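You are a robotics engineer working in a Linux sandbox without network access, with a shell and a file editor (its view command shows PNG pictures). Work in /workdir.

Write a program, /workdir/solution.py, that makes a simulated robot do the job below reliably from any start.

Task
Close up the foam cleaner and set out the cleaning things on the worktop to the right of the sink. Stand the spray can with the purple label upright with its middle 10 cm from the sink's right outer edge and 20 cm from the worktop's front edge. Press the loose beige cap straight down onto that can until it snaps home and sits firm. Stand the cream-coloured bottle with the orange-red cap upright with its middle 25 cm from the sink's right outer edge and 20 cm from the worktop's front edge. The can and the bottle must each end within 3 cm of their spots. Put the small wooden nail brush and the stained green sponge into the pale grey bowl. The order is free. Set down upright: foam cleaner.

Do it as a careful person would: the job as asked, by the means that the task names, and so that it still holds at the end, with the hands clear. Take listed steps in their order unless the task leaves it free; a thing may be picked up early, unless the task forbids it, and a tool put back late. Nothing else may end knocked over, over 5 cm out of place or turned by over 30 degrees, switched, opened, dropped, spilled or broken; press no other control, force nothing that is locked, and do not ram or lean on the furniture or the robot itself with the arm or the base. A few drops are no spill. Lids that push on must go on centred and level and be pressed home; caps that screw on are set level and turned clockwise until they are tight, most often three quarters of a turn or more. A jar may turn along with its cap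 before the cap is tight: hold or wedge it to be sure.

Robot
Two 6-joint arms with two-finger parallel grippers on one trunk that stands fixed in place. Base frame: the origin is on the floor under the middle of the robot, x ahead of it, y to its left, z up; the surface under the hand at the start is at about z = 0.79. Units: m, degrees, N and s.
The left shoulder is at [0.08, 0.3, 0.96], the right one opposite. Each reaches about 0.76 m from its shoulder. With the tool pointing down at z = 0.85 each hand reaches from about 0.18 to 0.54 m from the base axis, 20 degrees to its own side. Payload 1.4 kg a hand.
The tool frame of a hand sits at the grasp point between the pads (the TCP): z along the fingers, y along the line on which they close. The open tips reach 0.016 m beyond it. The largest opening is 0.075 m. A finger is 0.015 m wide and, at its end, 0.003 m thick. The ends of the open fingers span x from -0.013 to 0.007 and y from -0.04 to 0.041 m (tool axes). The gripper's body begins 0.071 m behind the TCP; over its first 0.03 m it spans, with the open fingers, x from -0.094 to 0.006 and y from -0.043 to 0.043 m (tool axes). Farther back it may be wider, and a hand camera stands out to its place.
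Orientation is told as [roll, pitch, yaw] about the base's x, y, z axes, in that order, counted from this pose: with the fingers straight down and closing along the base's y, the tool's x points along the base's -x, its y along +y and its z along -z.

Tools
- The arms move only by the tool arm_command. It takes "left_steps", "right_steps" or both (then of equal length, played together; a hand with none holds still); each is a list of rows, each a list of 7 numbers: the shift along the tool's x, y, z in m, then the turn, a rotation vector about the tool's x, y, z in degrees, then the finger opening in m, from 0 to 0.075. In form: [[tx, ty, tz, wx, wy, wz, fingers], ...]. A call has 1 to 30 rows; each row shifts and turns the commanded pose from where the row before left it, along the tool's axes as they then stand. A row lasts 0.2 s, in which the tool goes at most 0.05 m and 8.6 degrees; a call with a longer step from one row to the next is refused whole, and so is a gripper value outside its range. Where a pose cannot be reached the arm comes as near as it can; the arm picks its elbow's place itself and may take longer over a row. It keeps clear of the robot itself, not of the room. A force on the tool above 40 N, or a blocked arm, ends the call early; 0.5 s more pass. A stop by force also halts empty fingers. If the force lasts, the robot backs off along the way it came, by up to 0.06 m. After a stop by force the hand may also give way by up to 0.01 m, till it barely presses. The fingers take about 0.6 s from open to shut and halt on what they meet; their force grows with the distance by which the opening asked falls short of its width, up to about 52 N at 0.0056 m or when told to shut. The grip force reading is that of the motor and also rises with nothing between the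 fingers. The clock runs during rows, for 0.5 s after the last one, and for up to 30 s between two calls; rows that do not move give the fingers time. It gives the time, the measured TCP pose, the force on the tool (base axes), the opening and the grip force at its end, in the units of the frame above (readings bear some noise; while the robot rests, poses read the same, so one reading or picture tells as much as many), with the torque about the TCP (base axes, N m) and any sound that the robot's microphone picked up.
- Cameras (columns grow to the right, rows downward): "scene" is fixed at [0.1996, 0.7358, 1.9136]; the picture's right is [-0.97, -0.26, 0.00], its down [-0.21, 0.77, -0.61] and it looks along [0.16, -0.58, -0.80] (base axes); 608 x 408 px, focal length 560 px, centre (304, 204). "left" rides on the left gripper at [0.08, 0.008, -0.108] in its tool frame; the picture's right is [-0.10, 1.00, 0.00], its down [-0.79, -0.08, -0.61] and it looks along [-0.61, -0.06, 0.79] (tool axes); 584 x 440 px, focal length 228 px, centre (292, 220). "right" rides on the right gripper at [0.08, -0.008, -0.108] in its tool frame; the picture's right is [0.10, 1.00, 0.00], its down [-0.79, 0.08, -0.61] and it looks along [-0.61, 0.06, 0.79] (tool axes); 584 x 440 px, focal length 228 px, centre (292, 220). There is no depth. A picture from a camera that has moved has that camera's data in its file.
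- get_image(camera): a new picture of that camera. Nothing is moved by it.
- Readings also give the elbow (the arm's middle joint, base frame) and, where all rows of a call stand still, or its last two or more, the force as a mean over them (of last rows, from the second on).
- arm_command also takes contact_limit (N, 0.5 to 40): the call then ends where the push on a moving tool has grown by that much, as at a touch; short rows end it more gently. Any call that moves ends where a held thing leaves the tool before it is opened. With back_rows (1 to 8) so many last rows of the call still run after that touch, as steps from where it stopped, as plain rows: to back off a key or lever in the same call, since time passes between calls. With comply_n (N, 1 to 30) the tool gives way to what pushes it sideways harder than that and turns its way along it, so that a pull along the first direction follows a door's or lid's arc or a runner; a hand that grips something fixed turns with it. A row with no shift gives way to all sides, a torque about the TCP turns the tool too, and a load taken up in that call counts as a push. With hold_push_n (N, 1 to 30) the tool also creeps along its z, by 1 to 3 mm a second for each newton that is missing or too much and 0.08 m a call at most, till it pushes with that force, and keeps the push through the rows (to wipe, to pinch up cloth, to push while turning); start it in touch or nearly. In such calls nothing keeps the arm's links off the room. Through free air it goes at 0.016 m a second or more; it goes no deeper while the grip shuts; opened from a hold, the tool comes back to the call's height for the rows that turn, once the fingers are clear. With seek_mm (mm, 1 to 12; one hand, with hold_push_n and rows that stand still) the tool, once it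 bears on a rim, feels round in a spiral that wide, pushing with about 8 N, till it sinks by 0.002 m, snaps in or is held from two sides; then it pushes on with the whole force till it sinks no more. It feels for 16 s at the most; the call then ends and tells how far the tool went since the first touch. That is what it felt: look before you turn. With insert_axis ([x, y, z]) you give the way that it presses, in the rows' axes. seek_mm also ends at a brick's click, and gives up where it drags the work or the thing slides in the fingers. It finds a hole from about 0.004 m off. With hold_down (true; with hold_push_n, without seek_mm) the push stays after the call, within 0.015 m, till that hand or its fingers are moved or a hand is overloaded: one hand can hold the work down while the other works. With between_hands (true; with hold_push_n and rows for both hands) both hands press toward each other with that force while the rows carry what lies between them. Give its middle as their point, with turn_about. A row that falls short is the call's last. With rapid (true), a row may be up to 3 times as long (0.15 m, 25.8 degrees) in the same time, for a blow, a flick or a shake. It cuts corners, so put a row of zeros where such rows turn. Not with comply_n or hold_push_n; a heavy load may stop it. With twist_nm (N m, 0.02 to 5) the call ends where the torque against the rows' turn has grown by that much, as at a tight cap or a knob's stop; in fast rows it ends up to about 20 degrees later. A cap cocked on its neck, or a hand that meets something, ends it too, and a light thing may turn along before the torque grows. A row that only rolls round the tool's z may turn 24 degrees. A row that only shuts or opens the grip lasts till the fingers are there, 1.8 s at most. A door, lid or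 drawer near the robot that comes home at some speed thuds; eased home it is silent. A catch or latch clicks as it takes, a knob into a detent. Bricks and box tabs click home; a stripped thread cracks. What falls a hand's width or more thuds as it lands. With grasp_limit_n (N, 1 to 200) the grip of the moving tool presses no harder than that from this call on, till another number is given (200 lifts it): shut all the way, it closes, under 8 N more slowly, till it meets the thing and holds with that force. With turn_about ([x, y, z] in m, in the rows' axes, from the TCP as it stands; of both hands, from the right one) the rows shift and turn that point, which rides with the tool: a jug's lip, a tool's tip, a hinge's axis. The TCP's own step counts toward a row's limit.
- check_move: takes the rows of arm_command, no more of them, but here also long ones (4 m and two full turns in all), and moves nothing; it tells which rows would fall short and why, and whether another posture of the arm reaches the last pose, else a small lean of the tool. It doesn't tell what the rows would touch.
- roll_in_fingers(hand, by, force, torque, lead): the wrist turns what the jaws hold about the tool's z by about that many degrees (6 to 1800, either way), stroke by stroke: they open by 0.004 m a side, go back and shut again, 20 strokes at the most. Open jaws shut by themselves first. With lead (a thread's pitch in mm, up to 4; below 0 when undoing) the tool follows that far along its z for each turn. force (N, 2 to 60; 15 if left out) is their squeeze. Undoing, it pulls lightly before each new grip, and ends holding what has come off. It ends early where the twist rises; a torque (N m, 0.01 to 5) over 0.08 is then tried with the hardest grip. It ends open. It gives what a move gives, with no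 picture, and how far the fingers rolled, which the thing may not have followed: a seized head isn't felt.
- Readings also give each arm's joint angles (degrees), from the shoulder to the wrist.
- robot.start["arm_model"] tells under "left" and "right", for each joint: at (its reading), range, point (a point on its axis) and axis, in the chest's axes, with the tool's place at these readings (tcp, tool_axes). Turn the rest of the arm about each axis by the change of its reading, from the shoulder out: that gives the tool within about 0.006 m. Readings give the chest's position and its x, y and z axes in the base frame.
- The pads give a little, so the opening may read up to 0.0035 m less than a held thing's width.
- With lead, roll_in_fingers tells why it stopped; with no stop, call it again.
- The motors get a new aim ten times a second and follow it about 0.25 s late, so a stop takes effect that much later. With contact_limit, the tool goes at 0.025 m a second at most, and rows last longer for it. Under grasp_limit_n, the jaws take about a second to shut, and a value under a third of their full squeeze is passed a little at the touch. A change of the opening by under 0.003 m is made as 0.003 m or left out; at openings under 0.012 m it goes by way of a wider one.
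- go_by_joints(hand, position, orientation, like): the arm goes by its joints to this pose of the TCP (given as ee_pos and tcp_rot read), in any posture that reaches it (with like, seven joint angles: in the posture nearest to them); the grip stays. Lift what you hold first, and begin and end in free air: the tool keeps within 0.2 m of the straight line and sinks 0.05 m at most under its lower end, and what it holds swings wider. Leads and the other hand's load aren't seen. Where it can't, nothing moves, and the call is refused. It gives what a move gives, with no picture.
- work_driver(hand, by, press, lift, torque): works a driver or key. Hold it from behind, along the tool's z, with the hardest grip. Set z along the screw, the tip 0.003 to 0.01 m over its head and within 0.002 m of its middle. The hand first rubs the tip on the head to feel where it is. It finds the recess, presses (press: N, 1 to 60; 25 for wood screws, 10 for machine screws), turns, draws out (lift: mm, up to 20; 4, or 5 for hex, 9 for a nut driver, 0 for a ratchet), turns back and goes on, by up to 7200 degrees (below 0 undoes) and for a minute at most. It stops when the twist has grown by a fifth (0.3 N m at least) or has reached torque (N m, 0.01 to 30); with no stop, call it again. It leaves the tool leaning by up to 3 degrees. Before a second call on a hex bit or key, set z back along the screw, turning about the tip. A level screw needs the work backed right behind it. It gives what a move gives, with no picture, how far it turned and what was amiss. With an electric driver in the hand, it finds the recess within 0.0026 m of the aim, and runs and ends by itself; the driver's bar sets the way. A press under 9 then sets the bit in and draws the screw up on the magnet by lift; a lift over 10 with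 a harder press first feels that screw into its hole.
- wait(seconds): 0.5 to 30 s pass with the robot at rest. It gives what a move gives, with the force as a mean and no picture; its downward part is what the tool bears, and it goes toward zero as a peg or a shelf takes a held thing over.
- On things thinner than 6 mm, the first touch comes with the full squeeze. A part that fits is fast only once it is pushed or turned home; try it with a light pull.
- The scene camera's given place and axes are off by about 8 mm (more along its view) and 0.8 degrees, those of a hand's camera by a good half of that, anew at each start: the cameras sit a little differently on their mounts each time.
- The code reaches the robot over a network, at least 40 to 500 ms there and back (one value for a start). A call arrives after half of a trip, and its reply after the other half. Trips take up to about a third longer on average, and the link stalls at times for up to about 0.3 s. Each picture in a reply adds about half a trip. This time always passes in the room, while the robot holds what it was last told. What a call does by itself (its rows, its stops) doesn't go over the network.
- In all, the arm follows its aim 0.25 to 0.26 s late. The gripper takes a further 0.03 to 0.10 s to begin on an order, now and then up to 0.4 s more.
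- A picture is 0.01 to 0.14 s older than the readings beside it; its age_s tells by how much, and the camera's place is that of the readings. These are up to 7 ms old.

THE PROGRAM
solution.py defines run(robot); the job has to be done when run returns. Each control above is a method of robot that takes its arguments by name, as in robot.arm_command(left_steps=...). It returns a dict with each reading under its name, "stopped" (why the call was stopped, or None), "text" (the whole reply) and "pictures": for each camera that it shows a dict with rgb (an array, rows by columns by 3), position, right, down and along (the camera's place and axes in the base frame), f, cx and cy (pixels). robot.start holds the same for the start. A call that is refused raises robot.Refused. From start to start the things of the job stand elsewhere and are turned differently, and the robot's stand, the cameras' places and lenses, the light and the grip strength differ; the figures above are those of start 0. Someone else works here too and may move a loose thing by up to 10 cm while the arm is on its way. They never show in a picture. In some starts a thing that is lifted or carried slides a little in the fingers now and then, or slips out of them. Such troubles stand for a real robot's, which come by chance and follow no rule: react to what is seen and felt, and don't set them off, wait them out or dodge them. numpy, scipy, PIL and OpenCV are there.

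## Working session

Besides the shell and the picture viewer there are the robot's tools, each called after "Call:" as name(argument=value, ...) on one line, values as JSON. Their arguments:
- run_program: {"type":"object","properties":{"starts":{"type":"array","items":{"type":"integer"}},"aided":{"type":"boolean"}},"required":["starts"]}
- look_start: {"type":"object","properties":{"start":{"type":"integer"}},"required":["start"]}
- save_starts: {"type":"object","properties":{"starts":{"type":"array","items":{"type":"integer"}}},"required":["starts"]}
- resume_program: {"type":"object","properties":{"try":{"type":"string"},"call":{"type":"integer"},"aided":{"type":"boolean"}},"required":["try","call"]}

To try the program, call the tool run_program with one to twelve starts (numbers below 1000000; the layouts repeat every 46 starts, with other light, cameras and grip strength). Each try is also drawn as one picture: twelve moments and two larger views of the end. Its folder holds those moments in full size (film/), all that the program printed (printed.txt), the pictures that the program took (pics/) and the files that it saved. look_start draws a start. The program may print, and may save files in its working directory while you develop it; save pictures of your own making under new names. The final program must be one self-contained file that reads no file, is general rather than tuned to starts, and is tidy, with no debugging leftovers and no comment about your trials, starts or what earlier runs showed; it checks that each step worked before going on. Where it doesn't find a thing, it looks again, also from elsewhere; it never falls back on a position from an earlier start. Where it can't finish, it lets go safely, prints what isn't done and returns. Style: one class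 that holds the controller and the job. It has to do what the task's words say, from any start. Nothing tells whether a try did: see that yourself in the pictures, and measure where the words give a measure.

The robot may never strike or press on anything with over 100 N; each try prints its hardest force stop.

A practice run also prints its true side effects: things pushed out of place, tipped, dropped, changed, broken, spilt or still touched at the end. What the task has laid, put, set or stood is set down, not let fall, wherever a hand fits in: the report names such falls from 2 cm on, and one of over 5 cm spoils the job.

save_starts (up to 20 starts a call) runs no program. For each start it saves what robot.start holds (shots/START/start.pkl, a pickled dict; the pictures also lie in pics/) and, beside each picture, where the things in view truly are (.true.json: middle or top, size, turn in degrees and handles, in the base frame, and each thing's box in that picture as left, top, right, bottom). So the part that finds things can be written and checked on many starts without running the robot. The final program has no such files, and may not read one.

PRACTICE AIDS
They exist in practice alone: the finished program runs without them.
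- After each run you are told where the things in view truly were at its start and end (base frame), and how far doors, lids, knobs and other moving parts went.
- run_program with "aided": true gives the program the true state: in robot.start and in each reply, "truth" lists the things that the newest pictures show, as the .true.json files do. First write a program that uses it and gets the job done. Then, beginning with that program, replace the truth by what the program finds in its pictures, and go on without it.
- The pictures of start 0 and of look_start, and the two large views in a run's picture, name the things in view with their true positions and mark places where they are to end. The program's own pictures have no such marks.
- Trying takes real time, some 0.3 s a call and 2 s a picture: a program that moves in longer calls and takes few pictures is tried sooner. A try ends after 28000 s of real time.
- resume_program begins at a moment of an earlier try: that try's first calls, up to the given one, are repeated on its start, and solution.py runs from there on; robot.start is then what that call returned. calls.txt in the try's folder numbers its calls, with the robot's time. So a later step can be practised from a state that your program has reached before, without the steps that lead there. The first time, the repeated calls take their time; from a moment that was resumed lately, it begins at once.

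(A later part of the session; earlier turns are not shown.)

Call:
run_program(starts=[48,50,51,53,54,56,57,58,59,60,61,62])

```text
start 48: the program ran to its end; ended at 301 s after 161 calls; force stops 0; side effects: none; picture: runs/012_start48/film.png
truly, at the start (base frame, m): foam cleaner can middle [0.563, -0.068, 0.865], turned 131.0 degrees; sink-side worktop top [0.44, -0.16, 0.79], turned -90.0 degrees; cream cleaner bottle middle [0.737, -0.061, 0.911], turned -98.0 degrees; nail brush middle [0.397, -0.36, 0.807], turned -54.0 degrees; cleaning bowl middle [0.604, -0.437, 0.824], turned -25.0 degrees; old scouring sponge middle [0.35, -0.25, 0.808]; used sediment cartridge middle [0.456, 0.25, 0.729], turned -89.0 degrees; used granular carbon cartridge middle [0.488, 0.195, 0.726], turned -90.0 degrees; foam can cap middle [0.35, -0.08, 0.813], turned -90.0 degrees; dish cloth middle [0.598, 0.361, 0.745], its own corners [[0.54, 0.398, 0.755], [0.653, 0.395, 0.754], [0.654, 0.35, 0.657], [0.542, 0.342, 0.657]], 25% lying open; used sediment cartridge middle [0.464, 0.107, 0.727], turned -90.0 degrees; used carbon block cartridge middle [0.527, 0.135, 0.725], turned -80.0 degrees; chopstick middle [0.65, -0.175, 0.905], turned -90.0 degrees; chopstick middle [0.664, -0.176, 0.905], turned -90.0 degrees; foam can button middle [0.563, -0.068, 0.951], slid to -0.0 (shut 0.0, open 0.003); chopstick middle [0.678, -0.177, 0.904], turned -90.0 degrees
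truly, at the end (base frame, m): foam cleaner can middle [0.469, -0.09, 0.865], turned 137.0 degrees; cream cleaner bottle middle [0.475, -0.242, 0.911], turned -96.0 degrees; nail brush middle [0.598, -0.444, 0.826], turned -28.0 degrees; cleaning bowl middle [0.603, -0.438, 0.824], turned -22.0 degrees; old scouring sponge middle [0.61, -0.425, 0.859]; cream cleaner bottle cap middle [0.475, -0.242, 1.026], turned -96.0 degrees
truly, parts that move: foam can button slides from 0 (shut) to 3 (open) mm: -0 at the start, -0 to -0 on the way, -0 at the end; mixer lever turns from 0 (shut) to 28 (open) degrees: 0 at the start, 0 to 0 on the way, 0 at the end; mixer spout turns from 0 (shut) to 80 (open) degrees: 0 at the start, 0 to 0 on the way, 0 at the end; top drawer slides from 0 (shut) to 400 (open) mm: 0 at the start, 0 to 0 on the way, 0 at the end; tank cupboard door turns from 0 (shut) to 110 (open) degrees: 0 at the start, 0 to 0 on the way, 0 at the end; drinking tap lever turns from 0 (shut) to 90 (open) degrees: 90 at the start, 90 to 90 on the way, 90 at the end

start 50: the program ran to its end; ended at 341 s after 165 calls; force stops 0; side effects: none; picture: runs/012_start50/film.png
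truly, at the start (base frame, m): foam cleaner can middle [0.617, 0.077, 0.865], turned 46.0 degrees; sink-side worktop top [0.44, -0.06, 0.79], turned -90.0 degrees; cream cleaner bottle middle [0.737, 0.039, 0.911], turned -98.0 degrees; nail brush middle [0.294, -0.401, 0.807], turned 78.0 degrees; cleaning bowl middle [0.519, -0.474, 0.824], turned 169.0 degrees; old scouring sponge middle [0.35, -0.15, 0.808]; used sediment cartridge middle [0.456, 0.35, 0.729], turned -89.0 degrees; used granular carbon cartridge middle [0.488, 0.295, 0.726], turned -90.0 degrees; used sediment cartridge middle [0.464, 0.207, 0.727], turned -90.0 degrees; used carbon block cartridge middle [0.527, 0.235, 0.725], turned -80.0 degrees; dish cloth middle [0.598, 0.461, 0.745], its own corners [[0.54, 0.498, 0.755], [0.653, 0.495, 0.754], [0.654, 0.45, 0.657], [0.542, 0.442, 0.657]], 25% lying open; foam can cap middle [0.35, 0.02, 0.813], turned -90.0 degrees; foam can button middle [0.617, 0.077, 0.951], slid to -0.0 (shut 0.0, open 0.003); chopstick middle [0.65, -0.075, 0.905], turned -90.0 degrees; chopstick middle [0.664, -0.076, 0.905], turned -90.0 degrees; used filter membrane middle [0.587, 0.425, 0.622], turned -90.0 degrees
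truly, at the end (base frame, m): foam cleaner can middle [0.47, 0.009, 0.865], turned 53.0 degrees; cream cleaner bottle middle [0.468, -0.135, 0.911], turned -101.0 degrees; nail brush middle [0.512, -0.474, 0.826], turned 113.0 degrees; cleaning bowl middle [0.519, -0.474, 0.824], turned 169.0 degrees; old scouring sponge middle [0.533, -0.468, 0.857]
truly, parts that move: foam can button slides from 0 (shut) to 3 (open) mm: -0 at the start, -0 to -0 on the way, -0 at the end; tank cupboard door turns from 0 (shut) to 110 (open) degrees: 0 at the start, 0 to 0 on the way, 0 at the end; drinking tap lever turns from 0 (shut) to 90 (open) degrees: 90 at the start, 90 to 90 on the way, 90 at the end

start 51: the program ran to its end; ended at 327 s after 180 calls; force stops 0; side effects: none; picture: runs/012_start51/film.png
truly, at the start (base frame, m): foam cleaner can middle [0.679, 0.142, 0.865], turned -114.0 degrees; sink-side worktop top [0.44, 0.04, 0.79], turned -90.0 degrees; cream cleaner bottle middle [0.737, 0.139, 0.911], turned -98.0 degrees; nail brush middle [0.35, -0.154, 0.807], turned 141.0 degrees; cleaning bowl middle [0.509, -0.356, 0.824], turned -39.0 degrees; old scouring sponge middle [0.35, -0.05, 0.808]; used sediment cartridge middle [0.464, 0.307, 0.727], turned -90.0 degrees; foam can cap middle [0.35, 0.12, 0.813], turned -90.0 degrees; used granular carbon cartridge middle [0.488, 0.395, 0.726], turned -90.0 degrees; used carbon block cartridge middle [0.527, 0.335, 0.725], turned -80.0 degrees; used sediment cartridge middle [0.456, 0.45, 0.729], turned -89.0 degrees; top drawer middle [0.489, -0.422, 0.627], slid to 0.0 (shut 0.0, open 0.4); foam can button middle [0.679, 0.142, 0.951], slid to -0.0 (shut 0.0, open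 0.003); adjustable spanner middle [0.68, -0.48, 0.798], turned -78.0 degrees; dish cloth middle [0.598, 0.561, 0.745], its own corners [[0.54, 0.598, 0.755], [0.653, 0.595, 0.754], [0.654, 0.55, 0.657], [0.542, 0.542, 0.657]], 25% lying open; drinking tap lever middle [0.751, 0.243, 0.829], turned to 90.0 degrees (shut 0.0, open 90.0)
truly, at the end (base frame, m): foam cleaner can middle [0.472, 0.109, 0.865], turned -117.0 degrees; sink-side worktop top [0.44, 0.04, 0.79], turned -90.0 degrees; cream cleaner bottle middle [0.475, -0.046, 0.911], turned -95.0 degrees; nail brush middle [0.505, -0.362, 0.826], turned 143.0 degrees; cleaning bowl middle [0.509, -0.356, 0.824], turned -39.0 degrees; old scouring sponge middle [0.518, -0.344, 0.857]; bottle brush middle [0.4, -0.85, 0.822], turned -90.0 degrees
truly, parts that move: top drawer slides from 0 (shut) to 400 (open) mm: 0 at the start, 0 to 0 on the way, 0 at the end; foam can button slides from 0 (shut) to 3 (open) mm: -0 at the start, -0 to -0 on the way, -0 at the end; drinking tap lever turns from 0 (shut) to 90 (open) degrees: 90 at the start, 90 to 90 on the way, 90 at the end

start 53: the program did not end by itself; ended at 270 s after 163 calls; force stops 0; side effects: cream cleaner/cap is still touched; picture: runs/012_start53/film.png
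truly, at the start (base frame, m): foam cleaner can middle [0.566, -0.022, 0.865], turned 116.0 degrees; sink-side worktop top [0.44, -0.06, 0.79], turned -90.0 degrees; cream cleaner bottle middle [0.737, 0.039, 0.911], turned -98.0 degrees; nail brush middle [0.362, -0.345, 0.807], turned -52.0 degrees; cleaning bowl middle [0.527, -0.358, 0.824], turned -96.0 degrees; old scouring sponge middle [0.35, -0.15, 0.808]; used sediment cartridge middle [0.456, 0.35, 0.729], turned -89.0 degrees; used granular carbon cartridge middle [0.488, 0.295, 0.726], turned -90.0 degrees; used sediment cartridge middle [0.464, 0.207, 0.727], turned -90.0 degrees; used carbon block cartridge middle [0.527, 0.235, 0.725], turned -80.0 degrees; foam can cap middle [0.35, 0.02, 0.813], turned -90.0 degrees; dish cloth middle [0.598, 0.461, 0.745], its own corners [[0.54, 0.498, 0.755], [0.653, 0.495, 0.754], [0.654, 0.45, 0.657], [0.542, 0.442, 0.657]], 25% lying open; foam can button middle [0.566, -0.022, 0.951], slid to -0.0 (shut 0.0, open 0.003); chopstick middle [0.65, -0.075, 0.905], turned -90.0 degrees; chopstick middle [0.664, -0.076, 0.905], turned -90.0 degrees; top drawer middle [0.489, -0.522, 0.627], slid to 0.0 (shut 0.0, open 0.4)
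truly, at the end (base frame, m): foam cleaner can middle [0.465, 0.01, 0.865], turned 127.0 degrees; cream cleaner bottle middle [0.737, 0.038, 0.928], turned -98.0 degrees; nail brush middle [0.525, -0.361, 0.825], turned -46.0 degrees; cleaning bowl middle [0.527, -0.358, 0.824], turned -96.0 degrees; old scouring sponge middle [0.538, -0.348, 0.858]; cream cleaner bottle cap middle [0.737, 0.039, 1.043], turned -98.0 degrees; dish soap bottle cap middle [0.793, 0.066, 1.036], turned -96.0 degrees; dish soap bottle middle [0.793, 0.066, 0.916], turned -96.0 degrees; chopstick middle [0.691, -0.077, 0.904], turned -90.0 degrees; chopstick middle [0.678, -0.077, 0.904], turned -90.0 degrees; chopstick middle [0.664, -0.076, 0.905], turned -90.0 degrees; chopstick holder middle [0.674, -0.049, 0.865], turned -94.0 degrees; drinking tap lever middle [0.751, 0.143, 0.829], turned to 90.0 degrees (shut 0.0, open 90.0); foam can cap middle [0.465, 0.01, 0.943], turned -91.0 degrees; pre-filter head middle [0.77, -0.36, 1.087], turned -90.0 degrees; pre-filter housing middle [0.77, -0.36, 0.928], turned -90.0 degrees
truly, parts that move: foam can button slides from 0 (shut) to 3 (open) mm: -0 at the start, -0 to -0 on the way, -0 at the end; top drawer slides from 0 (shut) to 400 (open) mm: 0 at the start, 0 to 0 on the way, 0 at the end; drinking tap lever turns from 0 (shut) to 90 (open) degrees: 90 at the start, 90 to 90 on the way, 90 at the end; middle drawer slides from 0 (shut) to 400 (open) mm: 0 at the start, 0 to 0 on the way, 0 at the end; tank cupboard door turns from 0 (shut) to 110 (open) degrees: 0 at the start, 0 to 0 on the way, 0 at the end; mixer lever turns from 0 (shut) to 28 (open) degrees: 0 at the start, 0 to 0 on the way, 0 at the end

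start 54: the program ran to its end; ended at 303 s after 175 calls; force stops 0; side effects: none; picture: runs/012_start54/film.png
truly, at the start (base frame, m): foam cleaner can middle [0.587, -0.043, 0.865], turned 80.0 degrees; sink-side worktop top [0.44, -0.16, 0.79], turned -90.0 degrees; cream cleaner bottle middle [0.737, -0.061, 0.911], turned -98.0 degrees; nail brush middle [0.309, -0.433, 0.807], turned -85.0 degrees; cleaning bowl middle [0.576, -0.434, 0.824], turned -23.0 degrees; old scouring sponge middle [0.35, -0.25, 0.808]; used sediment cartridge middle [0.456, 0.25, 0.729], turned -89.0 degrees; used granular carbon cartridge middle [0.488, 0.195, 0.726], turned -90.0 degrees; foam can cap middle [0.35, -0.08, 0.813], turned -90.0 degrees; dish cloth middle [0.598, 0.361, 0.745], its own corners [[0.54, 0.398, 0.755], [0.653, 0.395, 0.754], [0.654, 0.35, 0.657], [0.542, 0.342, 0.657]], 25% lying open; used sediment cartridge middle [0.464, 0.107, 0.727], turned -90.0 degrees; used carbon block cartridge middle [0.527, 0.135, 0.725], turned -80.0 degrees; chopstick middle [0.65, -0.175, 0.905], turned -90.0 degrees; chopstick middle [0.664, -0.176, 0.905], turned -90.0 degrees; chopstick middle [0.678, -0.177, 0.904], turned -90.0 degrees; chopstick holder middle [0.674, -0.149, 0.865], turned -94.0 degrees
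truly, at the end (base frame, m): foam cleaner can middle [0.466, -0.093, 0.865], turned 91.0 degrees; sink-side worktop top [0.44, -0.16, 0.79], turned -90.0 degrees; cream cleaner bottle middle [0.473, -0.242, 0.912], turned -102.0 degrees; nail brush middle [0.569, -0.439, 0.826], turned -39.0 degrees; cleaning bowl middle [0.576, -0.434, 0.824], turned -23.0 degrees; old scouring sponge middle [0.586, -0.422, 0.857]; cream cleaner bottle cap middle [0.473, -0.242, 1.027], turned -102.0 degrees
truly, parts that move: foam can button slides from 0 (shut) to 3 (open) mm: -0 at the start, -0 to -0 on the way, -0 at the end; mixer lever turns from 0 (shut) to 28 (open) degrees: 0 at the start, 0 to 0 on the way, 0 at the end; mixer spout turns from 0 (shut) to 80 (open) degrees: 0 at the start, 0 to 0 on the way, 0 at the end; top drawer slides from 0 (shut) to 400 (open) mm: 0 at the start, 0 to 0 on the way, 0 at the end; middle drawer slides from 0 (shut) to 400 (open) mm: 0 at the start, 0 to 0 on the way, 0 at the end; drinking tap lever turns from 0 (shut) to 90 (open) degrees: 90 at the start, 90 to 90 on the way, 90 at the end

start 56: the program ran to its end; ended at 398 s after 185 calls; force stops 0; side effects: none; picture: runs/012_start56/film.png
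truly, at the start (base frame, m): foam cleaner can middle [0.556, -0.067, 0.865], turned -49.0 degrees; sink-side worktop top [0.44, -0.11, 0.79], turned -90.0 degrees; cream cleaner bottle middle [0.737, -0.011, 0.911], turned -98.0 degrees; nail brush middle [0.392, -0.326, 0.807], turned 95.0 degrees; cleaning bowl middle [0.494, -0.524, 0.824], turned 174.0 degrees; old scouring sponge middle [0.35, -0.2, 0.808]; used sediment cartridge middle [0.456, 0.3, 0.729], turned -89.0 degrees; used granular carbon cartridge middle [0.488, 0.245, 0.726], turned -90.0 degrees; used sediment cartridge middle [0.464, 0.157, 0.727], turned -90.0 degrees; used carbon block cartridge middle [0.527, 0.185, 0.725], turned -80.0 degrees; dish cloth middle [0.598, 0.411, 0.745], its own corners [[0.54, 0.448, 0.755], [0.653, 0.445, 0.754], [0.654, 0.4, 0.657], [0.542, 0.392, 0.657]], 25% lying open; foam can cap middle [0.35, -0.03, 0.813], turned -90.0 degrees; foam can button middle [0.556, -0.067, 0.951], slid to -0.0 (shut 0.0, open 0.003); chopstick middle [0.65, -0.125, 0.905], turned -90.0 degrees; chopstick middle [0.664, -0.126, 0.905], turned -90.0 degrees; mixer lever middle [0.716, 0.362, 0.876], turned to 0.0 degrees (shut 0.0, open 28.0)
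truly, at the end (base frame, m): foam cleaner can middle [0.47, -0.041, 0.865], turned -41.0 degrees; sink-side worktop top [0.44, -0.11, 0.79], turned -90.0 degrees; cream cleaner bottle middle [0.665, 0.024, 0.912], turned -102.0 degrees; nail brush middle [0.486, -0.526, 0.826], turned 122.0 degrees; cleaning bowl middle [0.494, -0.524, 0.824], turned 174.0 degrees; old scouring sponge middle [0.509, -0.515, 0.856]; used sediment cartridge middle [0.456, 0.3, 0.729], turned -89.0 degrees
truly, parts that move: foam can button slides from 0 (shut) to 3 (open) mm: -0 at the start, -0 to -0 on the way, -0 at the end; mixer lever turns from 0 (shut) to 28 (open) degrees: 0 at the start, 0 to 0 on the way, 0 at the end; top drawer slides from 0 (shut) to 400 (open) mm: 0 at the start, 0 to 0 on the way, 0 at the end; middle drawer slides from 0 (shut) to 400 (open) mm: 0 at the start, 0 to 0 on the way, 0 at the end; drinking tap lever turns from 0 (shut) to 90 (open) degrees: 90 at the start, 90 to 90 on the way, 90 at the end; mixer spout turns from 0 (shut) to 80 (open) degrees: 0 at the start, 0 to 0 on the way, 0 at the end
Trouble in standing the bottle on its spot: the arm was stopped.
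Trouble in standing the bottle on its spot: the arm was stopped.

start 57: the program ran to its end; ended at 264 s after 161 calls; force stops 0; side effects: cream cleaner tipped; picture: runs/012_start57/film.png
truly, at the start (base frame, m): foam cleaner can middle [0.568, -0.061, 0.865], turned -56.0 degrees; sink-side worktop top [0.44, -0.11, 0.79], turned -90.0 degrees; cream cleaner bottle middle [0.737, -0.011, 0.911], turned -98.0 degrees; nail brush middle [0.396, -0.499, 0.807], turned 174.0 degrees; cleaning bowl middle [0.438, -0.384, 0.824], turned 87.0 degrees; old scouring sponge middle [0.35, -0.2, 0.808]; used sediment cartridge middle [0.456, 0.3, 0.729], turned -89.0 degrees; used granular carbon cartridge middle [0.488, 0.245, 0.726], turned -90.0 degrees; used sediment cartridge middle [0.464, 0.157, 0.727], turned -90.0 degrees; used carbon block cartridge middle [0.527, 0.185, 0.725], turned -80.0 degrees; dish cloth middle [0.598, 0.411, 0.745], its own corners [[0.54, 0.448, 0.755], [0.653, 0.445, 0.754], [0.654, 0.4, 0.657], [0.542, 0.392, 0.657]], 25% lying open; foam can cap middle [0.35, -0.03, 0.813], turned -90.0 degrees; foam can button middle [0.568, -0.061, 0.951], slid to -0.0 (shut 0.0, open 0.003); chopstick middle [0.65, -0.125, 0.905], turned -90.0 degrees; chopstick middle [0.664, -0.126, 0.905], turned -90.0 degrees; mixer lever middle [0.716, 0.362, 0.876], turned to 0.0 degrees (shut 0.0, open 28.0)
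truly, at the end (base frame, m): foam cleaner can middle [0.466, -0.04, 0.865], turned -49.0 degrees; sink-side worktop top [0.44, -0.11, 0.79], turned -90.0 degrees; cream cleaner bottle middle [0.442, 0.046, 0.814], turned -109.0 degrees; nail brush middle [0.438, -0.394, 0.826], turned 171.0 degrees; cleaning bowl middle [0.439, -0.385, 0.824], turned 87.0 degrees; old scouring sponge middle [0.441, -0.369, 0.859]; foam can cap middle [0.466, -0.04, 0.944], turned -82.0 degrees; dish soap bottle cap middle [0.793, 0.016, 1.036], turned -96.0 degrees; chopstick middle [0.65, -0.125, 0.905], turned -90.0 degrees; chopstick middle [0.664, -0.126, 0.905], turned -90.0 degrees; chopstick middle [0.678, -0.127, 0.904], turned -90.0 degrees; chopstick middle [0.691, -0.127, 0.904], turned -90.0 degrees; chopstick holder middle [0.674, -0.099, 0.865], turned -94.0 degrees; dish soap bottle middle [0.793, 0.016, 0.916], turned -96.0 degrees; drinking tap lever middle [0.751, 0.093, 0.829], turned to 90.0 degrees (shut 0.0, open 90.0); cream cleaner bottle cap middle [0.333, 0.084, 0.817], turned -109.0 degrees
truly, parts that move: foam can button slides from 0 (shut) to 3 (open) mm: -0 at the start, -0 to -0 on the way, -0 at the end; mixer lever turns from 0 (shut) to 28 (open) degrees: 0 at the start, 0 to 0 on the way, 0 at the end; top drawer slides from 0 (shut) to 400 (open) mm: 0 at the start, 0 to 0 on the way, 0 at the end; drinking tap lever turns from 0 (shut) to 90 (open) degrees: 90 at the start, 90 to 90 on the way, 90 at the end
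Trouble in standing the bottle on its spot: the arm was stopped.
glide
    self.drive(arm, *route(arm.goal, goal, bends, np.interp(eased * covered[-1], covered, share)),
    ~~~~~~~~~~^^^^^^^^^^^^^^^^^^^^^^^^^^^^^^^^^^^^^^^^^^^^^^^^^^^^^^^^^^^^^^^^^^^^^^^^^^^^^^^^^^^^
               arm.load + change * eased)
               ^^^^^^^^^^^^^^^^^^^^^^^^^^
  File "solution.py", line 927, in drive
    self.send(arm, rows)
    ~~~~~~~~~^^^^^^^^^^^
  File "solution.py", line 897, in send
    raise Trouble("the arm was stopped")
<run_path>.Trouble: the arm was stopped

start 58: the program ran to its end; ended at 368 s after 190 calls; force stops 0; side effects: none; picture: runs/012_start58/film.png
truly, at the start (base frame, m): foam cleaner can middle [0.517, 0.078, 0.865], turned -163.0 degrees; sink-side worktop top [0.39, -0.01, 0.79], turned -90.0 degrees; cream cleaner bottle middle [0.687, 0.089, 0.911], turned -98.0 degrees; nail brush middle [0.369, -0.202, 0.807], turned 77.0 degrees; cleaning bowl middle [0.437, -0.404, 0.824], turned -76.0 degrees; old scouring sponge middle [0.3, -0.1, 0.808]; used sediment cartridge middle [0.414, 0.257, 0.727], turned -90.0 degrees; used granular carbon cartridge middle [0.438, 0.345, 0.726], turned -90.0 degrees; used carbon block cartridge middle [0.477, 0.285, 0.725], turned -80.0 degrees; used sediment cartridge middle [0.406, 0.4, 0.729], turned -89.0 degrees; foam can cap middle [0.3, 0.07, 0.813], turned -90.0 degrees; foam can button middle [0.517, 0.078, 0.951], slid to -0.0 (shut 0.0, open 0.003); dish cloth middle [0.548, 0.511, 0.745], its own corners [[0.49, 0.548, 0.755], [0.603, 0.545, 0.754], [0.604, 0.5, 0.657], [0.492, 0.492, 0.657]], 25% lying open; mixer lever middle [0.666, 0.462, 0.876], turned to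 0.0 degrees (shut 0.0, open 28.0); top drawer middle [0.439, -0.472, 0.627], slid to 0.0 (shut 0.0, open 0.4); pre-filter housing middle [0.72, -0.31, 0.928], turned -90.0 degrees
truly, at the end (base frame, m): foam cleaner can middle [0.432, 0.068, 0.865], turned -162.0 degrees; sink-side worktop top [0.39, -0.01, 0.79], turned -90.0 degrees; cream cleaner bottle middle [0.425, -0.093, 0.911], turned -104.0 degrees; nail brush middle [0.431, -0.401, 0.826], turned 59.0 degrees; cleaning bowl middle [0.437, -0.404, 0.824], turned -76.0 degrees; old scouring sponge middle [0.453, -0.412, 0.856]; used sediment cartridge middle [0.406, 0.4, 0.729], turned -89.0 degrees; used granular carbon cartridge middle [0.438, 0.345, 0.726], turned -90.0 degrees; bottle brush middle [0.35, -0.9, 0.822], turned -90.0 degrees; dish cloth middle [0.548, 0.511, 0.745], its own corners [[0.49, 0.548, 0.755], [0.603, 0.545, 0.754], [0.604, 0.5, 0.657], [0.492, 0.492, 0.657]], 25% lying open; used sediment cartridge middle [0.414, 0.257, 0.727], turned -90.0 degrees
truly, parts that move: foam can button slides from 0 (shut) to 3 (open) mm: -0 at the start, -0 to -0 on the way, -0 at the end; mixer lever turns from 0 (shut) to 28 (open) degrees: 0 at the start, 0 to 0 on the way, 0 at the end; top drawer slides from 0 (shut) to 400 (open) mm: 0 at the start, 0 to 0 on the way, 0 at the end; drinking tap lever turns from 0 (shut) to 90 (open) degrees: 90 at the start, 90 to 90 on the way, 90 at the end
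Trouble in putting the brush into the bowl: the arm was stopped.

start 59: the program ran to its end; ended at 303 s after 167 calls; force stops 0; side effects: none; picture: runs/012_start59/film.png
truly, at the start (base frame, m): foam cleaner can middle [0.628, 0.064, 0.865], turned 10.0 degrees; sink-side worktop top [0.44, -0.06, 0.79], turned -90.0 degrees; cream cleaner bottle middle [0.737, 0.039, 0.911], turned -98.0 degrees; nail brush middle [0.31, -0.409, 0.807], turned 145.0 degrees; cleaning bowl middle [0.507, -0.4, 0.824], turned 16.0 degrees; old scouring sponge middle [0.35, -0.15, 0.808]; used sediment cartridge middle [0.456, 0.35, 0.729], turned -89.0 degrees; used granular carbon cartridge middle [0.488, 0.295, 0.726], turned -90.0 degrees; used sediment cartridge middle [0.464, 0.207, 0.727], turned -90.0 degrees; used carbon block cartridge middle [0.527, 0.235, 0.725], turned -80.0 degrees; foam can cap middle [0.35, 0.02, 0.813], turned -90.0 degrees; dish cloth middle [0.598, 0.461, 0.745], its own corners [[0.54, 0.498, 0.755], [0.653, 0.495, 0.754], [0.654, 0.45, 0.657], [0.542, 0.442, 0.657]], 25% lying open; foam can button middle [0.628, 0.064, 0.951], slid to -0.0 (shut 0.0, open 0.003); chopstick middle [0.65, -0.075, 0.905], turned -90.0 degrees; chopstick middle [0.664, -0.076, 0.905], turned -90.0 degrees; used filter membrane middle [0.587, 0.425, 0.622], turned -90.0 degrees
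truly, at the end (base frame, m): foam cleaner can middle [0.467, 0.009, 0.865], turned 24.0 degrees; cream cleaner bottle middle [0.469, -0.14, 0.911], turned -101.0 degrees; nail brush middle [0.502, -0.405, 0.826], turned 144.0 degrees; cleaning bowl middle [0.507, -0.4, 0.824], turned 16.0 degrees; old scouring sponge middle [0.516, -0.388, 0.858]
truly, parts that move: foam can button slides from 0 (shut) to 3 (open) mm: -0 at the start, -0 to -0 on the way, -0 at the end; top drawer slides from 0 (shut) to 400 (open) mm: 0 at the start, 0 to 0 on the way, 0 at the end; middle drawer slides from 0 (shut) to 400 (open) mm: 0 at the start, 0 to 0 on the way, 0 at the end; tank cupboard door turns from 0 (shut) to 110 (open) degrees: 0 at the start, 0 to 0 on the way, 0 at the end; drinking tap lever turns from 0 (shut) to 90 (open) degrees: 90 at the start, 90 to 90 on the way, 90 at the end; mixer lever turns from 0 (shut) to 28 (open) degrees: 0 at the start, 0 to 0 on the way, 0 at the end

start 60: the program ran to its end; ended at 320 s after 185 calls; force stops 0; side effects: none; picture: runs/012_start60/film.png
truly, at the start (base frame, m): foam cleaner can middle [0.531, 0.17, 0.865], turned -82.0 degrees; sink-side worktop top [0.39, 0.09, 0.79], turned -90.0 degrees; cream cleaner bottle middle [0.687, 0.189, 0.911], turned -98.0 degrees; nail brush middle [0.281, -0.151, 0.807], turned -102.0 degrees; cleaning bowl middle [0.493, -0.32, 0.824], turned 0.0 degrees; old scouring sponge middle [0.3, 0.0, 0.808]; used sediment cartridge middle [0.414, 0.357, 0.727], turned -90.0 degrees; foam can cap middle [0.3, 0.17, 0.813], turned -90.0 degrees; used carbon block cartridge middle [0.477, 0.385, 0.725], turned -80.0 degrees; foam can button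 middle [0.531, 0.17, 0.951], slid to -0.0 (shut 0.0, open 0.003); used granular carbon cartridge middle [0.438, 0.445, 0.726], turned -90.0 degrees; used sediment cartridge middle [0.406, 0.5, 0.729], turned -89.0 degrees; adjustable spanner middle [0.63, -0.43, 0.798], turned -78.0 degrees; chopstick holder middle [0.624, 0.101, 0.865], turned -94.0 degrees; drinking tap lever middle [0.701, 0.293, 0.829], turned to 90.0 degrees (shut 0.0, open 90.0); chopstick middle [0.6, 0.075, 0.905], turned -90.0 degrees
truly, at the end (base frame, m): foam cleaner can middle [0.421, 0.159, 0.865], turned -81.0 degrees; cream cleaner bottle middle [0.415, 0.007, 0.911], turned -103.0 degrees; nail brush middle [0.486, -0.319, 0.826], turned -111.0 degrees; cleaning bowl middle [0.493, -0.32, 0.824], turned 0.0 degrees; old scouring sponge middle [0.511, -0.328, 0.856]; bottle brush middle [0.35, -0.8, 0.822], turned -90.0 degrees; foam can cap middle [0.421, 0.159, 0.943], turned -96.0 degrees
truly, parts that move: foam can button slides from 0 (shut) to 3 (open) mm: -0 at the start, -0 to -0 on the way, -0 at the end; drinking tap lever turns from 0 (shut) to 90 (open) degrees: 90 at the start, 90 to 90 on the way, 90 at the end; top drawer slides from 0 (shut) to 400 (open) mm: 0 at the start, 0 to 0 on the way, 0 at the end

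start 61: the program ran to its end; ended at 315 s after 196 calls; force stops 0; side effects: chopstick holder was pushed out of place; picture: runs/012_start61/film.png
truly, at the start (base frame, m): foam cleaner can middle [0.663, -0.017, 0.867], turned 179.0 degrees; sink-side worktop top [0.44, -0.16, 0.79], turned -90.0 degrees; cream cleaner bottle middle [0.737, -0.061, 0.911], turned -98.0 degrees; nail brush middle [0.419, -0.386, 0.807], turned -74.0 degrees; cleaning bowl middle [0.589, -0.438, 0.824], turned -27.0 degrees; old scouring sponge middle [0.35, -0.25, 0.808]; used sediment cartridge middle [0.456, 0.25, 0.729], turned -89.0 degrees; used granular carbon cartridge middle [0.488, 0.195, 0.726], turned -90.0 degrees; foam can cap middle [0.35, -0.08, 0.813], turned -90.0 degrees; dish cloth middle [0.598, 0.361, 0.745], its own corners [[0.54, 0.398, 0.755], [0.653, 0.395, 0.754], [0.654, 0.35, 0.657], [0.542, 0.342, 0.657]], 25% lying open; used sediment cartridge middle [0.464, 0.107, 0.727], turned -90.0 degrees; used carbon block cartridge middle [0.527, 0.135, 0.725], turned -80.0 degrees; chopstick middle [0.65, -0.175, 0.905], turned -90.0 degrees; chopstick middle [0.664, -0.176, 0.905], turned -90.0 degrees; chopstick middle [0.678, -0.177, 0.904], turned -90.0 degrees; chopstick holder middle [0.674, -0.149, 0.865], turned -94.0 degrees
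truly, at the end (base frame, m): foam cleaner can middle [0.465, -0.087, 0.865], turned -177.0 degrees; sink-side worktop top [0.44, -0.16, 0.79], turned -90.0 degrees; cream cleaner bottle middle [0.469, -0.243, 0.912], turned -110.0 degrees; nail brush middle [0.586, -0.442, 0.825], turned -36.0 degrees; cleaning bowl middle [0.589, -0.438, 0.824], turned -26.0 degrees; old scouring sponge middle [0.598, -0.426, 0.86]; cream cleaner bottle cap middle [0.469, -0.243, 1.027], turned -110.0 degrees
truly, parts that move: foam can button slides from 0 (shut) to 3 (open) mm: -0 at the start, -0 to -0 on the way, -0 at the end; mixer spout turns from 0 (shut) to 80 (open) degrees: 0 at the start, 0 to 0 on the way, 0 at the end; drinking tap lever turns from 0 (shut) to 90 (open) degrees: 90 at the start, 90 to 90 on the way, 90 at the end; tank cupboard door turns from 0 (shut) to 110 (open) degrees: 0 at the start, 0 to 0 on the way, 0 at the end

start 62: the program ran to its end; ended at 354 s after 172 calls; force stops 0; side effects: none; picture: runs/012_start62/film.png
truly, at the start (base frame, m): foam cleaner can middle [0.543, 0.078, 0.865], turned -53.0 degrees; sink-side worktop top [0.44, -0.06, 0.79], turned -90.0 degrees; cream cleaner bottle middle [0.737, 0.039, 0.911], turned -98.0 degrees; nail brush middle [0.398, -0.277, 0.807], turned 176.0 degrees; cleaning bowl middle [0.562, -0.327, 0.824], turned -14.0 degrees; old scouring sponge middle [0.35, -0.15, 0.808]; used sediment cartridge middle [0.456, 0.35, 0.729], turned -89.0 degrees; used granular carbon cartridge middle [0.488, 0.295, 0.726], turned -90.0 degrees; used sediment cartridge middle [0.464, 0.207, 0.727], turned -90.0 degrees; used carbon block cartridge middle [0.527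, 0.235, 0.725], turned -80.0 degrees; foam can button middle [0.543, 0.078, 0.951], slid to -0.0 (shut 0.0, open 0.003); dish cloth middle [0.598, 0.461, 0.745], its own corners [[0.54, 0.498, 0.755], [0.653, 0.495, 0.754], [0.654, 0.45, 0.657], [0.542, 0.442, 0.657]], 25% lying open; foam can cap middle [0.35, 0.02, 0.813], turned -90.0 degrees; chopstick middle [0.65, -0.075, 0.905], turned -90.0 degrees; mixer lever middle [0.716, 0.412, 0.876], turned to 0.0 degrees (shut 0.0, open 28.0); chopstick middle [0.664, -0.076, 0.905], turned -90.0 degrees
truly, at the end (base frame, m): foam cleaner can middle [0.469, 0.012, 0.865], turned -49.0 degrees; sink-side worktop top [0.44, -0.06, 0.79], turned -90.0 degrees; cream cleaner bottle middle [0.465, -0.138, 0.911], turned -100.0 degrees; nail brush middle [0.558, -0.334, 0.826], turned 171.0 degrees; cleaning bowl middle [0.562, -0.327, 0.824], turned -14.0 degrees; old scouring sponge middle [0.565, -0.312, 0.856]; used sediment cartridge middle [0.456, 0.35, 0.729], turned -89.0 degrees
truly, parts that move: foam can button slides from 0 (shut) to 3 (open) mm: -0 at the start, -0 to -0 on the way, -0 at the end; mixer lever turns from 0 (shut) to 28 (open) degrees: 0 at the start, 0 to 0 on the way, 0 at the end; top drawer slides from 0 (shut) to 400 (open) mm: 0 at the start, 0 to 0 on the way, 0 at the end; drinking tap lever turns from 0 (shut) to 90 (open) degrees: 90 at the start, 90 to 90 on the way, 90 at the end
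```

```bash
cd /workdir/runs; ls -la 012_start53 | head -12; tail -3 012_start53/calls.txt | cut -c1-200; cat 012_start53/printed.txt; ls -la 012_start48/*.pkl; for s in 48 50 51 54 56 57 58 59 60 61 62; do echo "== $s"; grep "TROUBLE\|GONE\|SLID\|STOP" 012_start$s/notes.txt | cut -c1-150; done; df -h /workdir | tail -1; free -g | head -2
```

```text
total 1868
drwxr-xr-x  4 agent agent    4096 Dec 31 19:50 .
drwxr-xr-x 38 agent agent    4096 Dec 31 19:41 ..
-rw-r--r--  1 agent agent    3653 Jan  1  1970 calls.txt
drwxr-xr-x  2 agent agent    4096 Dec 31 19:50 film
-rw-r--r--  1 agent agent 1814150 Jan  1  1970 film.png
drwxr-xr-x  2 agent agent    4096 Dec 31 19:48 pics
-rw-r--r--  1 agent agent       0 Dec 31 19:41 printed.txt
-rw-r--r--  1 agent agent   74742 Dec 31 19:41 solution.py
161 269.1 s arm_command
162 270.0 s arm_command
163 270.1 s get_image
-rw-r--r-- 1 agent agent   267202 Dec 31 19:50 012_start48/log.pkl
-rw-r--r-- 1 agent agent 70437035 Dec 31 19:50 012_start48/views.pkl
== 48
== 50
== 51
== 54
== 56
36|16 SLID
153|44 STOP stopped in row 2 (left hand): the held thing left the tool; the commanded pose is now the measured one clock: 332.4 left_ee_pos: [0.7444, 
155|44 TROUBLE the arm was stopped
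176|51 STOP stopped in row 12 (left hand): the held thing left the tool; the commanded pose is now the measured one clock: 376.5 left_ee_pos: [0.62, 0
178|51 TROUBLE the arm was stopped
== 57
22|11 GONE brush 0.13 0.69 0.67
156|46 STOP stopped in row 2 (left hand): the arm was blocked; the commanded pose is now the measured one clock: 253.2 left_ee_pos: [0.7112, -0.0167, 
158|46 TROUBLE the arm was stopped
159|46 STOP stopped in row 21 (left hand): the held thing left the tool; the commanded pose is now the measured one clock: 261.7 left_ee_pos: [0.5357,
== 58
35|15 STOP stopped in row 11 (right hand): the held thing left the tool; the commanded pose is now the measured one clock: 85.1 left_ee_pos: [0.2024, 
37|15 TROUBLE the arm was stopped
56|23 SLID
108|37 SLID
== 59
== 60
== 61
22|11 GONE can 0.32 0.00 0.75
59|20 GONE can 0.31 0.00 0.75
90|29 GONE can 0.32 0.00 0.75
115|38 GONE can 0.29 0.01 0.77
== 62
/dev/vda        252G  4.7G   77G   6% /
               total        used        free      shared  buff/cache   available
Mem:               3           0           2           0           0           3
```

```bash
cd /workdir/runs; for s in 56 57; do echo == $s; grep -v "settle\|locate" 012_start$s/notes.txt | grep -A60 "grip bottle" | cut -c1-140 | head -32; done; echo == 61;  grep -v "settle\|locate\|lower\|press" 012_start61/notes.txt | grep -A16 "grip can" | cut -c1-140
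```

```text
== 56
134|41 grip bottle left 1.30 8 [ 3.   0.   0.   5.6 58.8]
134|41 travel right [ 210. -520. 1030.] room [36.  36.  40.7]
135|41 travel left [ 673.1   25.6 1026.2] room [46.3 35.9 55.1]
138|42 recheck bottle [-2.5  0.   0. ] 0.38 0.83 1.34
140|43 recheck bottle [1.5 2.5 0. ] 0.37 0.43 1.14
147|44 recheck bottle [ 0.  -2.5  0. ] 0.35 0.11 0.98
149|44 gripped bottle 30.80 39.90
150|44   weigh 4.00 0.59 [ -0.6  -0.6 -14.9]
151|44   weigh 4.47 0.48 [ 0.7  0.7 -4.9]
152|44   weigh 4.86 -0.71 [ 0.8  0.7 -5.4]
153|44 STOP stopped in row 2 (left hand): the held thing left the tool; the commanded pose is now the measured one clock: 332.4 left_ee_pos:
155|44 TROUBLE the arm was stopped
155|44 release bottle [780.8 -20.5 875. ] 9.91
158|45 search bottle [628.5 138.1 790. ] -39.51 0.19 0.00 0.51
158|45 travel left [ 559.2   69.2 1134.5] room [34.3 34.3 57.3]
160|46 search bottle [749.  -8. 790.] -98.11 0.43 0.93 1.50
161|47 grip bottle left 1.57 5 [ 3.   0.   0.   3.5 49.3]
161|47 travel left [ 676.1   24.6 1026.2] room [57.5 54.9 54.9]
164|48 recheck bottle [-7.5  4.   0. ] 0.38 0.81 1.33
167|49 recheck bottle [ 1.  -2.5  0. ] 0.38 0.51 1.19
169|50 recheck bottle [3.1 2.9 0. ] 0.35 0.31 1.04
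171|50 gripped bottle 30.80 40.00
172|50   weigh 4.00 0.02 [  0.5   1.4 -14.8]
175|51 held bottle 30.80 [-2.1  1.2 -0.7  0.5  0.8  0. ] 17.02 0.27 slid [ 2.1 -1.1  1.3  0.  -0.   0. ] 16.64
175|51 travel left [ 476.8 -184.1 1036.7] room [ 4.2  4.2 39. ]
176|51 STOP stopped in row 12 (left hand): the held thing left the tool; the commanded pose is now the measured one clock: 376.5 left_ee_pos
178|51 TROUBLE the arm was stopped
178|51 release bottle [654.1   9.1 865.7] 8.78
181|52 search bottle [677.  26. 790.] -110.38 0.37 0.88 1.31
181|52 travel left [ 580.1   60.3 1103. ] room [86.5 61.3 61.3]
183|53 search bottle [677.  25. 790.] -110.14 0.44 0.92 1.53
183|53 travel left [ 210.  520. 1030.] room [61.4 46.5 46.5]
== 57
143|43 grip bottle left 0.71 30 [ 3.   0.   0.   5.6 51.6]
143|43 travel right [ 210. -520. 1030.] room [36.2 36.2 50.9]
144|43 travel left [ 646.1   14.8 1026.2] room [59.6 39.1 57.4]
147|44 recheck bottle [ 1. -1.  0.] 0.40 0.91 1.43
149|45 recheck bottle [2.5 1.5 0. ] 0.40 0.70 1.33
152|46 recheck bottle [ 1.  -3.5  0. ] 0.39 0.44 1.19
154|46 gripped bottle 30.60 44.50
155|46   weigh 4.00 0.66 [-1.9  0.5 -9. ]
156|46 STOP stopped in row 2 (left hand): the arm was blocked; the commanded pose is now the measured one clock: 253.2 left_ee_pos: [0.7112,
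158|46 TROUBLE the arm was stopped
158|46 travel left [ 558.   -3. 1036.] room [-16.6 -16.6  39. ]
159|46 STOP stopped in row 21 (left hand): the held thing left the tool; the commanded pose is now the measured one clock: 261.7 left_ee_pos
== 61
93|31 grip can right 1.09 32 [22.  -8.   0.   2.7 52.2]
93|31 travel right [582.5 -56.7 910. ] room [77.6 43.8 43.8]
95|32 recheck can [5. 5. 0.] 0.39 0.85 1.30
97|33 recheck can [ 0.  -0.4  0. ] 0.37 0.61 1.17
100|34 recheck can [1.5 0.  0. ] 0.39 0.26 1.08
102|34 gripped can 61.60 40.20
103|34   weigh 3.30 0.25 [ 0.5 -1.7 -9.1]
105|35 held can 61.60 [-0.5 -0.2  1.7  0.3 -0.6 -0. ] 83.21 0.41 slid [-0.9 -0.4  2.2  0.4 -0.8 -0. ] 81.40
105|35 travel right [458.4 -96.1 892.4] room [23.1 23.1 32.1]
107|36 held can 61.60 [0. 0. 0. 0. 0. 0.] 76.83 0.38 slid [0. 0. 0. 0. 0. 0.] 76.83
111|36 release can [464.7 -91.4 789.9] 0.60
114|37 recheck can [-2.5  2.5  0. ] 0.41 0.94 1.40
114|37 stood can 4.48
115|38 GONE can 0.29 0.01 0.77
116|39 travel right [ 367.7 -129.5  983. ] room [40.3 40.3 60.6]
118|40 search can [461. -90. 790.] -155.44 0.36 0.96 1.29
118|40 grip cap right 1.18 32 [62.   0.   0.   3.1 20.4]
```

```bash
cd /workdir; ls; ls runs | tail -30; wc -l src/*.py; cat dev/build.sh
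```

```text
dev
pics
runs
shots
solution.py
src
start0
005_start34
005_start35
005_start39
005_start40
005_start42
005_start5
005_start6
006_start1
007_start1
008_start1
009_start1
010_start0
010_start1
010_start11
010_start14
010_start39
010_start6
011_start14
012_start48
012_start50
012_start51
012_start53
012_start54
012_start56
012_start57
012_start58
012_start59
012_start60
012_start61
012_start62
   60 src/00_head.py
  216 src/10_geom.py
   30 src/15_shapes.py
  116 src/16_kinds.py
   51 src/20_class.py
  254 src/30_calib.py
   34 src/40_see.py
  123 src/45_things.py
  142 src/50_move.py
   90 src/55_find.py
  187 src/60_hand.py
  130 src/70_job.py
    4 src/90_run.py
 1437 total
#!/bin/bash
# dev build by default; "final" strips the development lines
cd /workdir; cat src/*.py > dev/prog.py
if [ "$1" = final ]; then grep -v '#DEV$' dev/prog.py > solution.py; else cat dev/prog.py dev/rec.py > solution.py; fi
```

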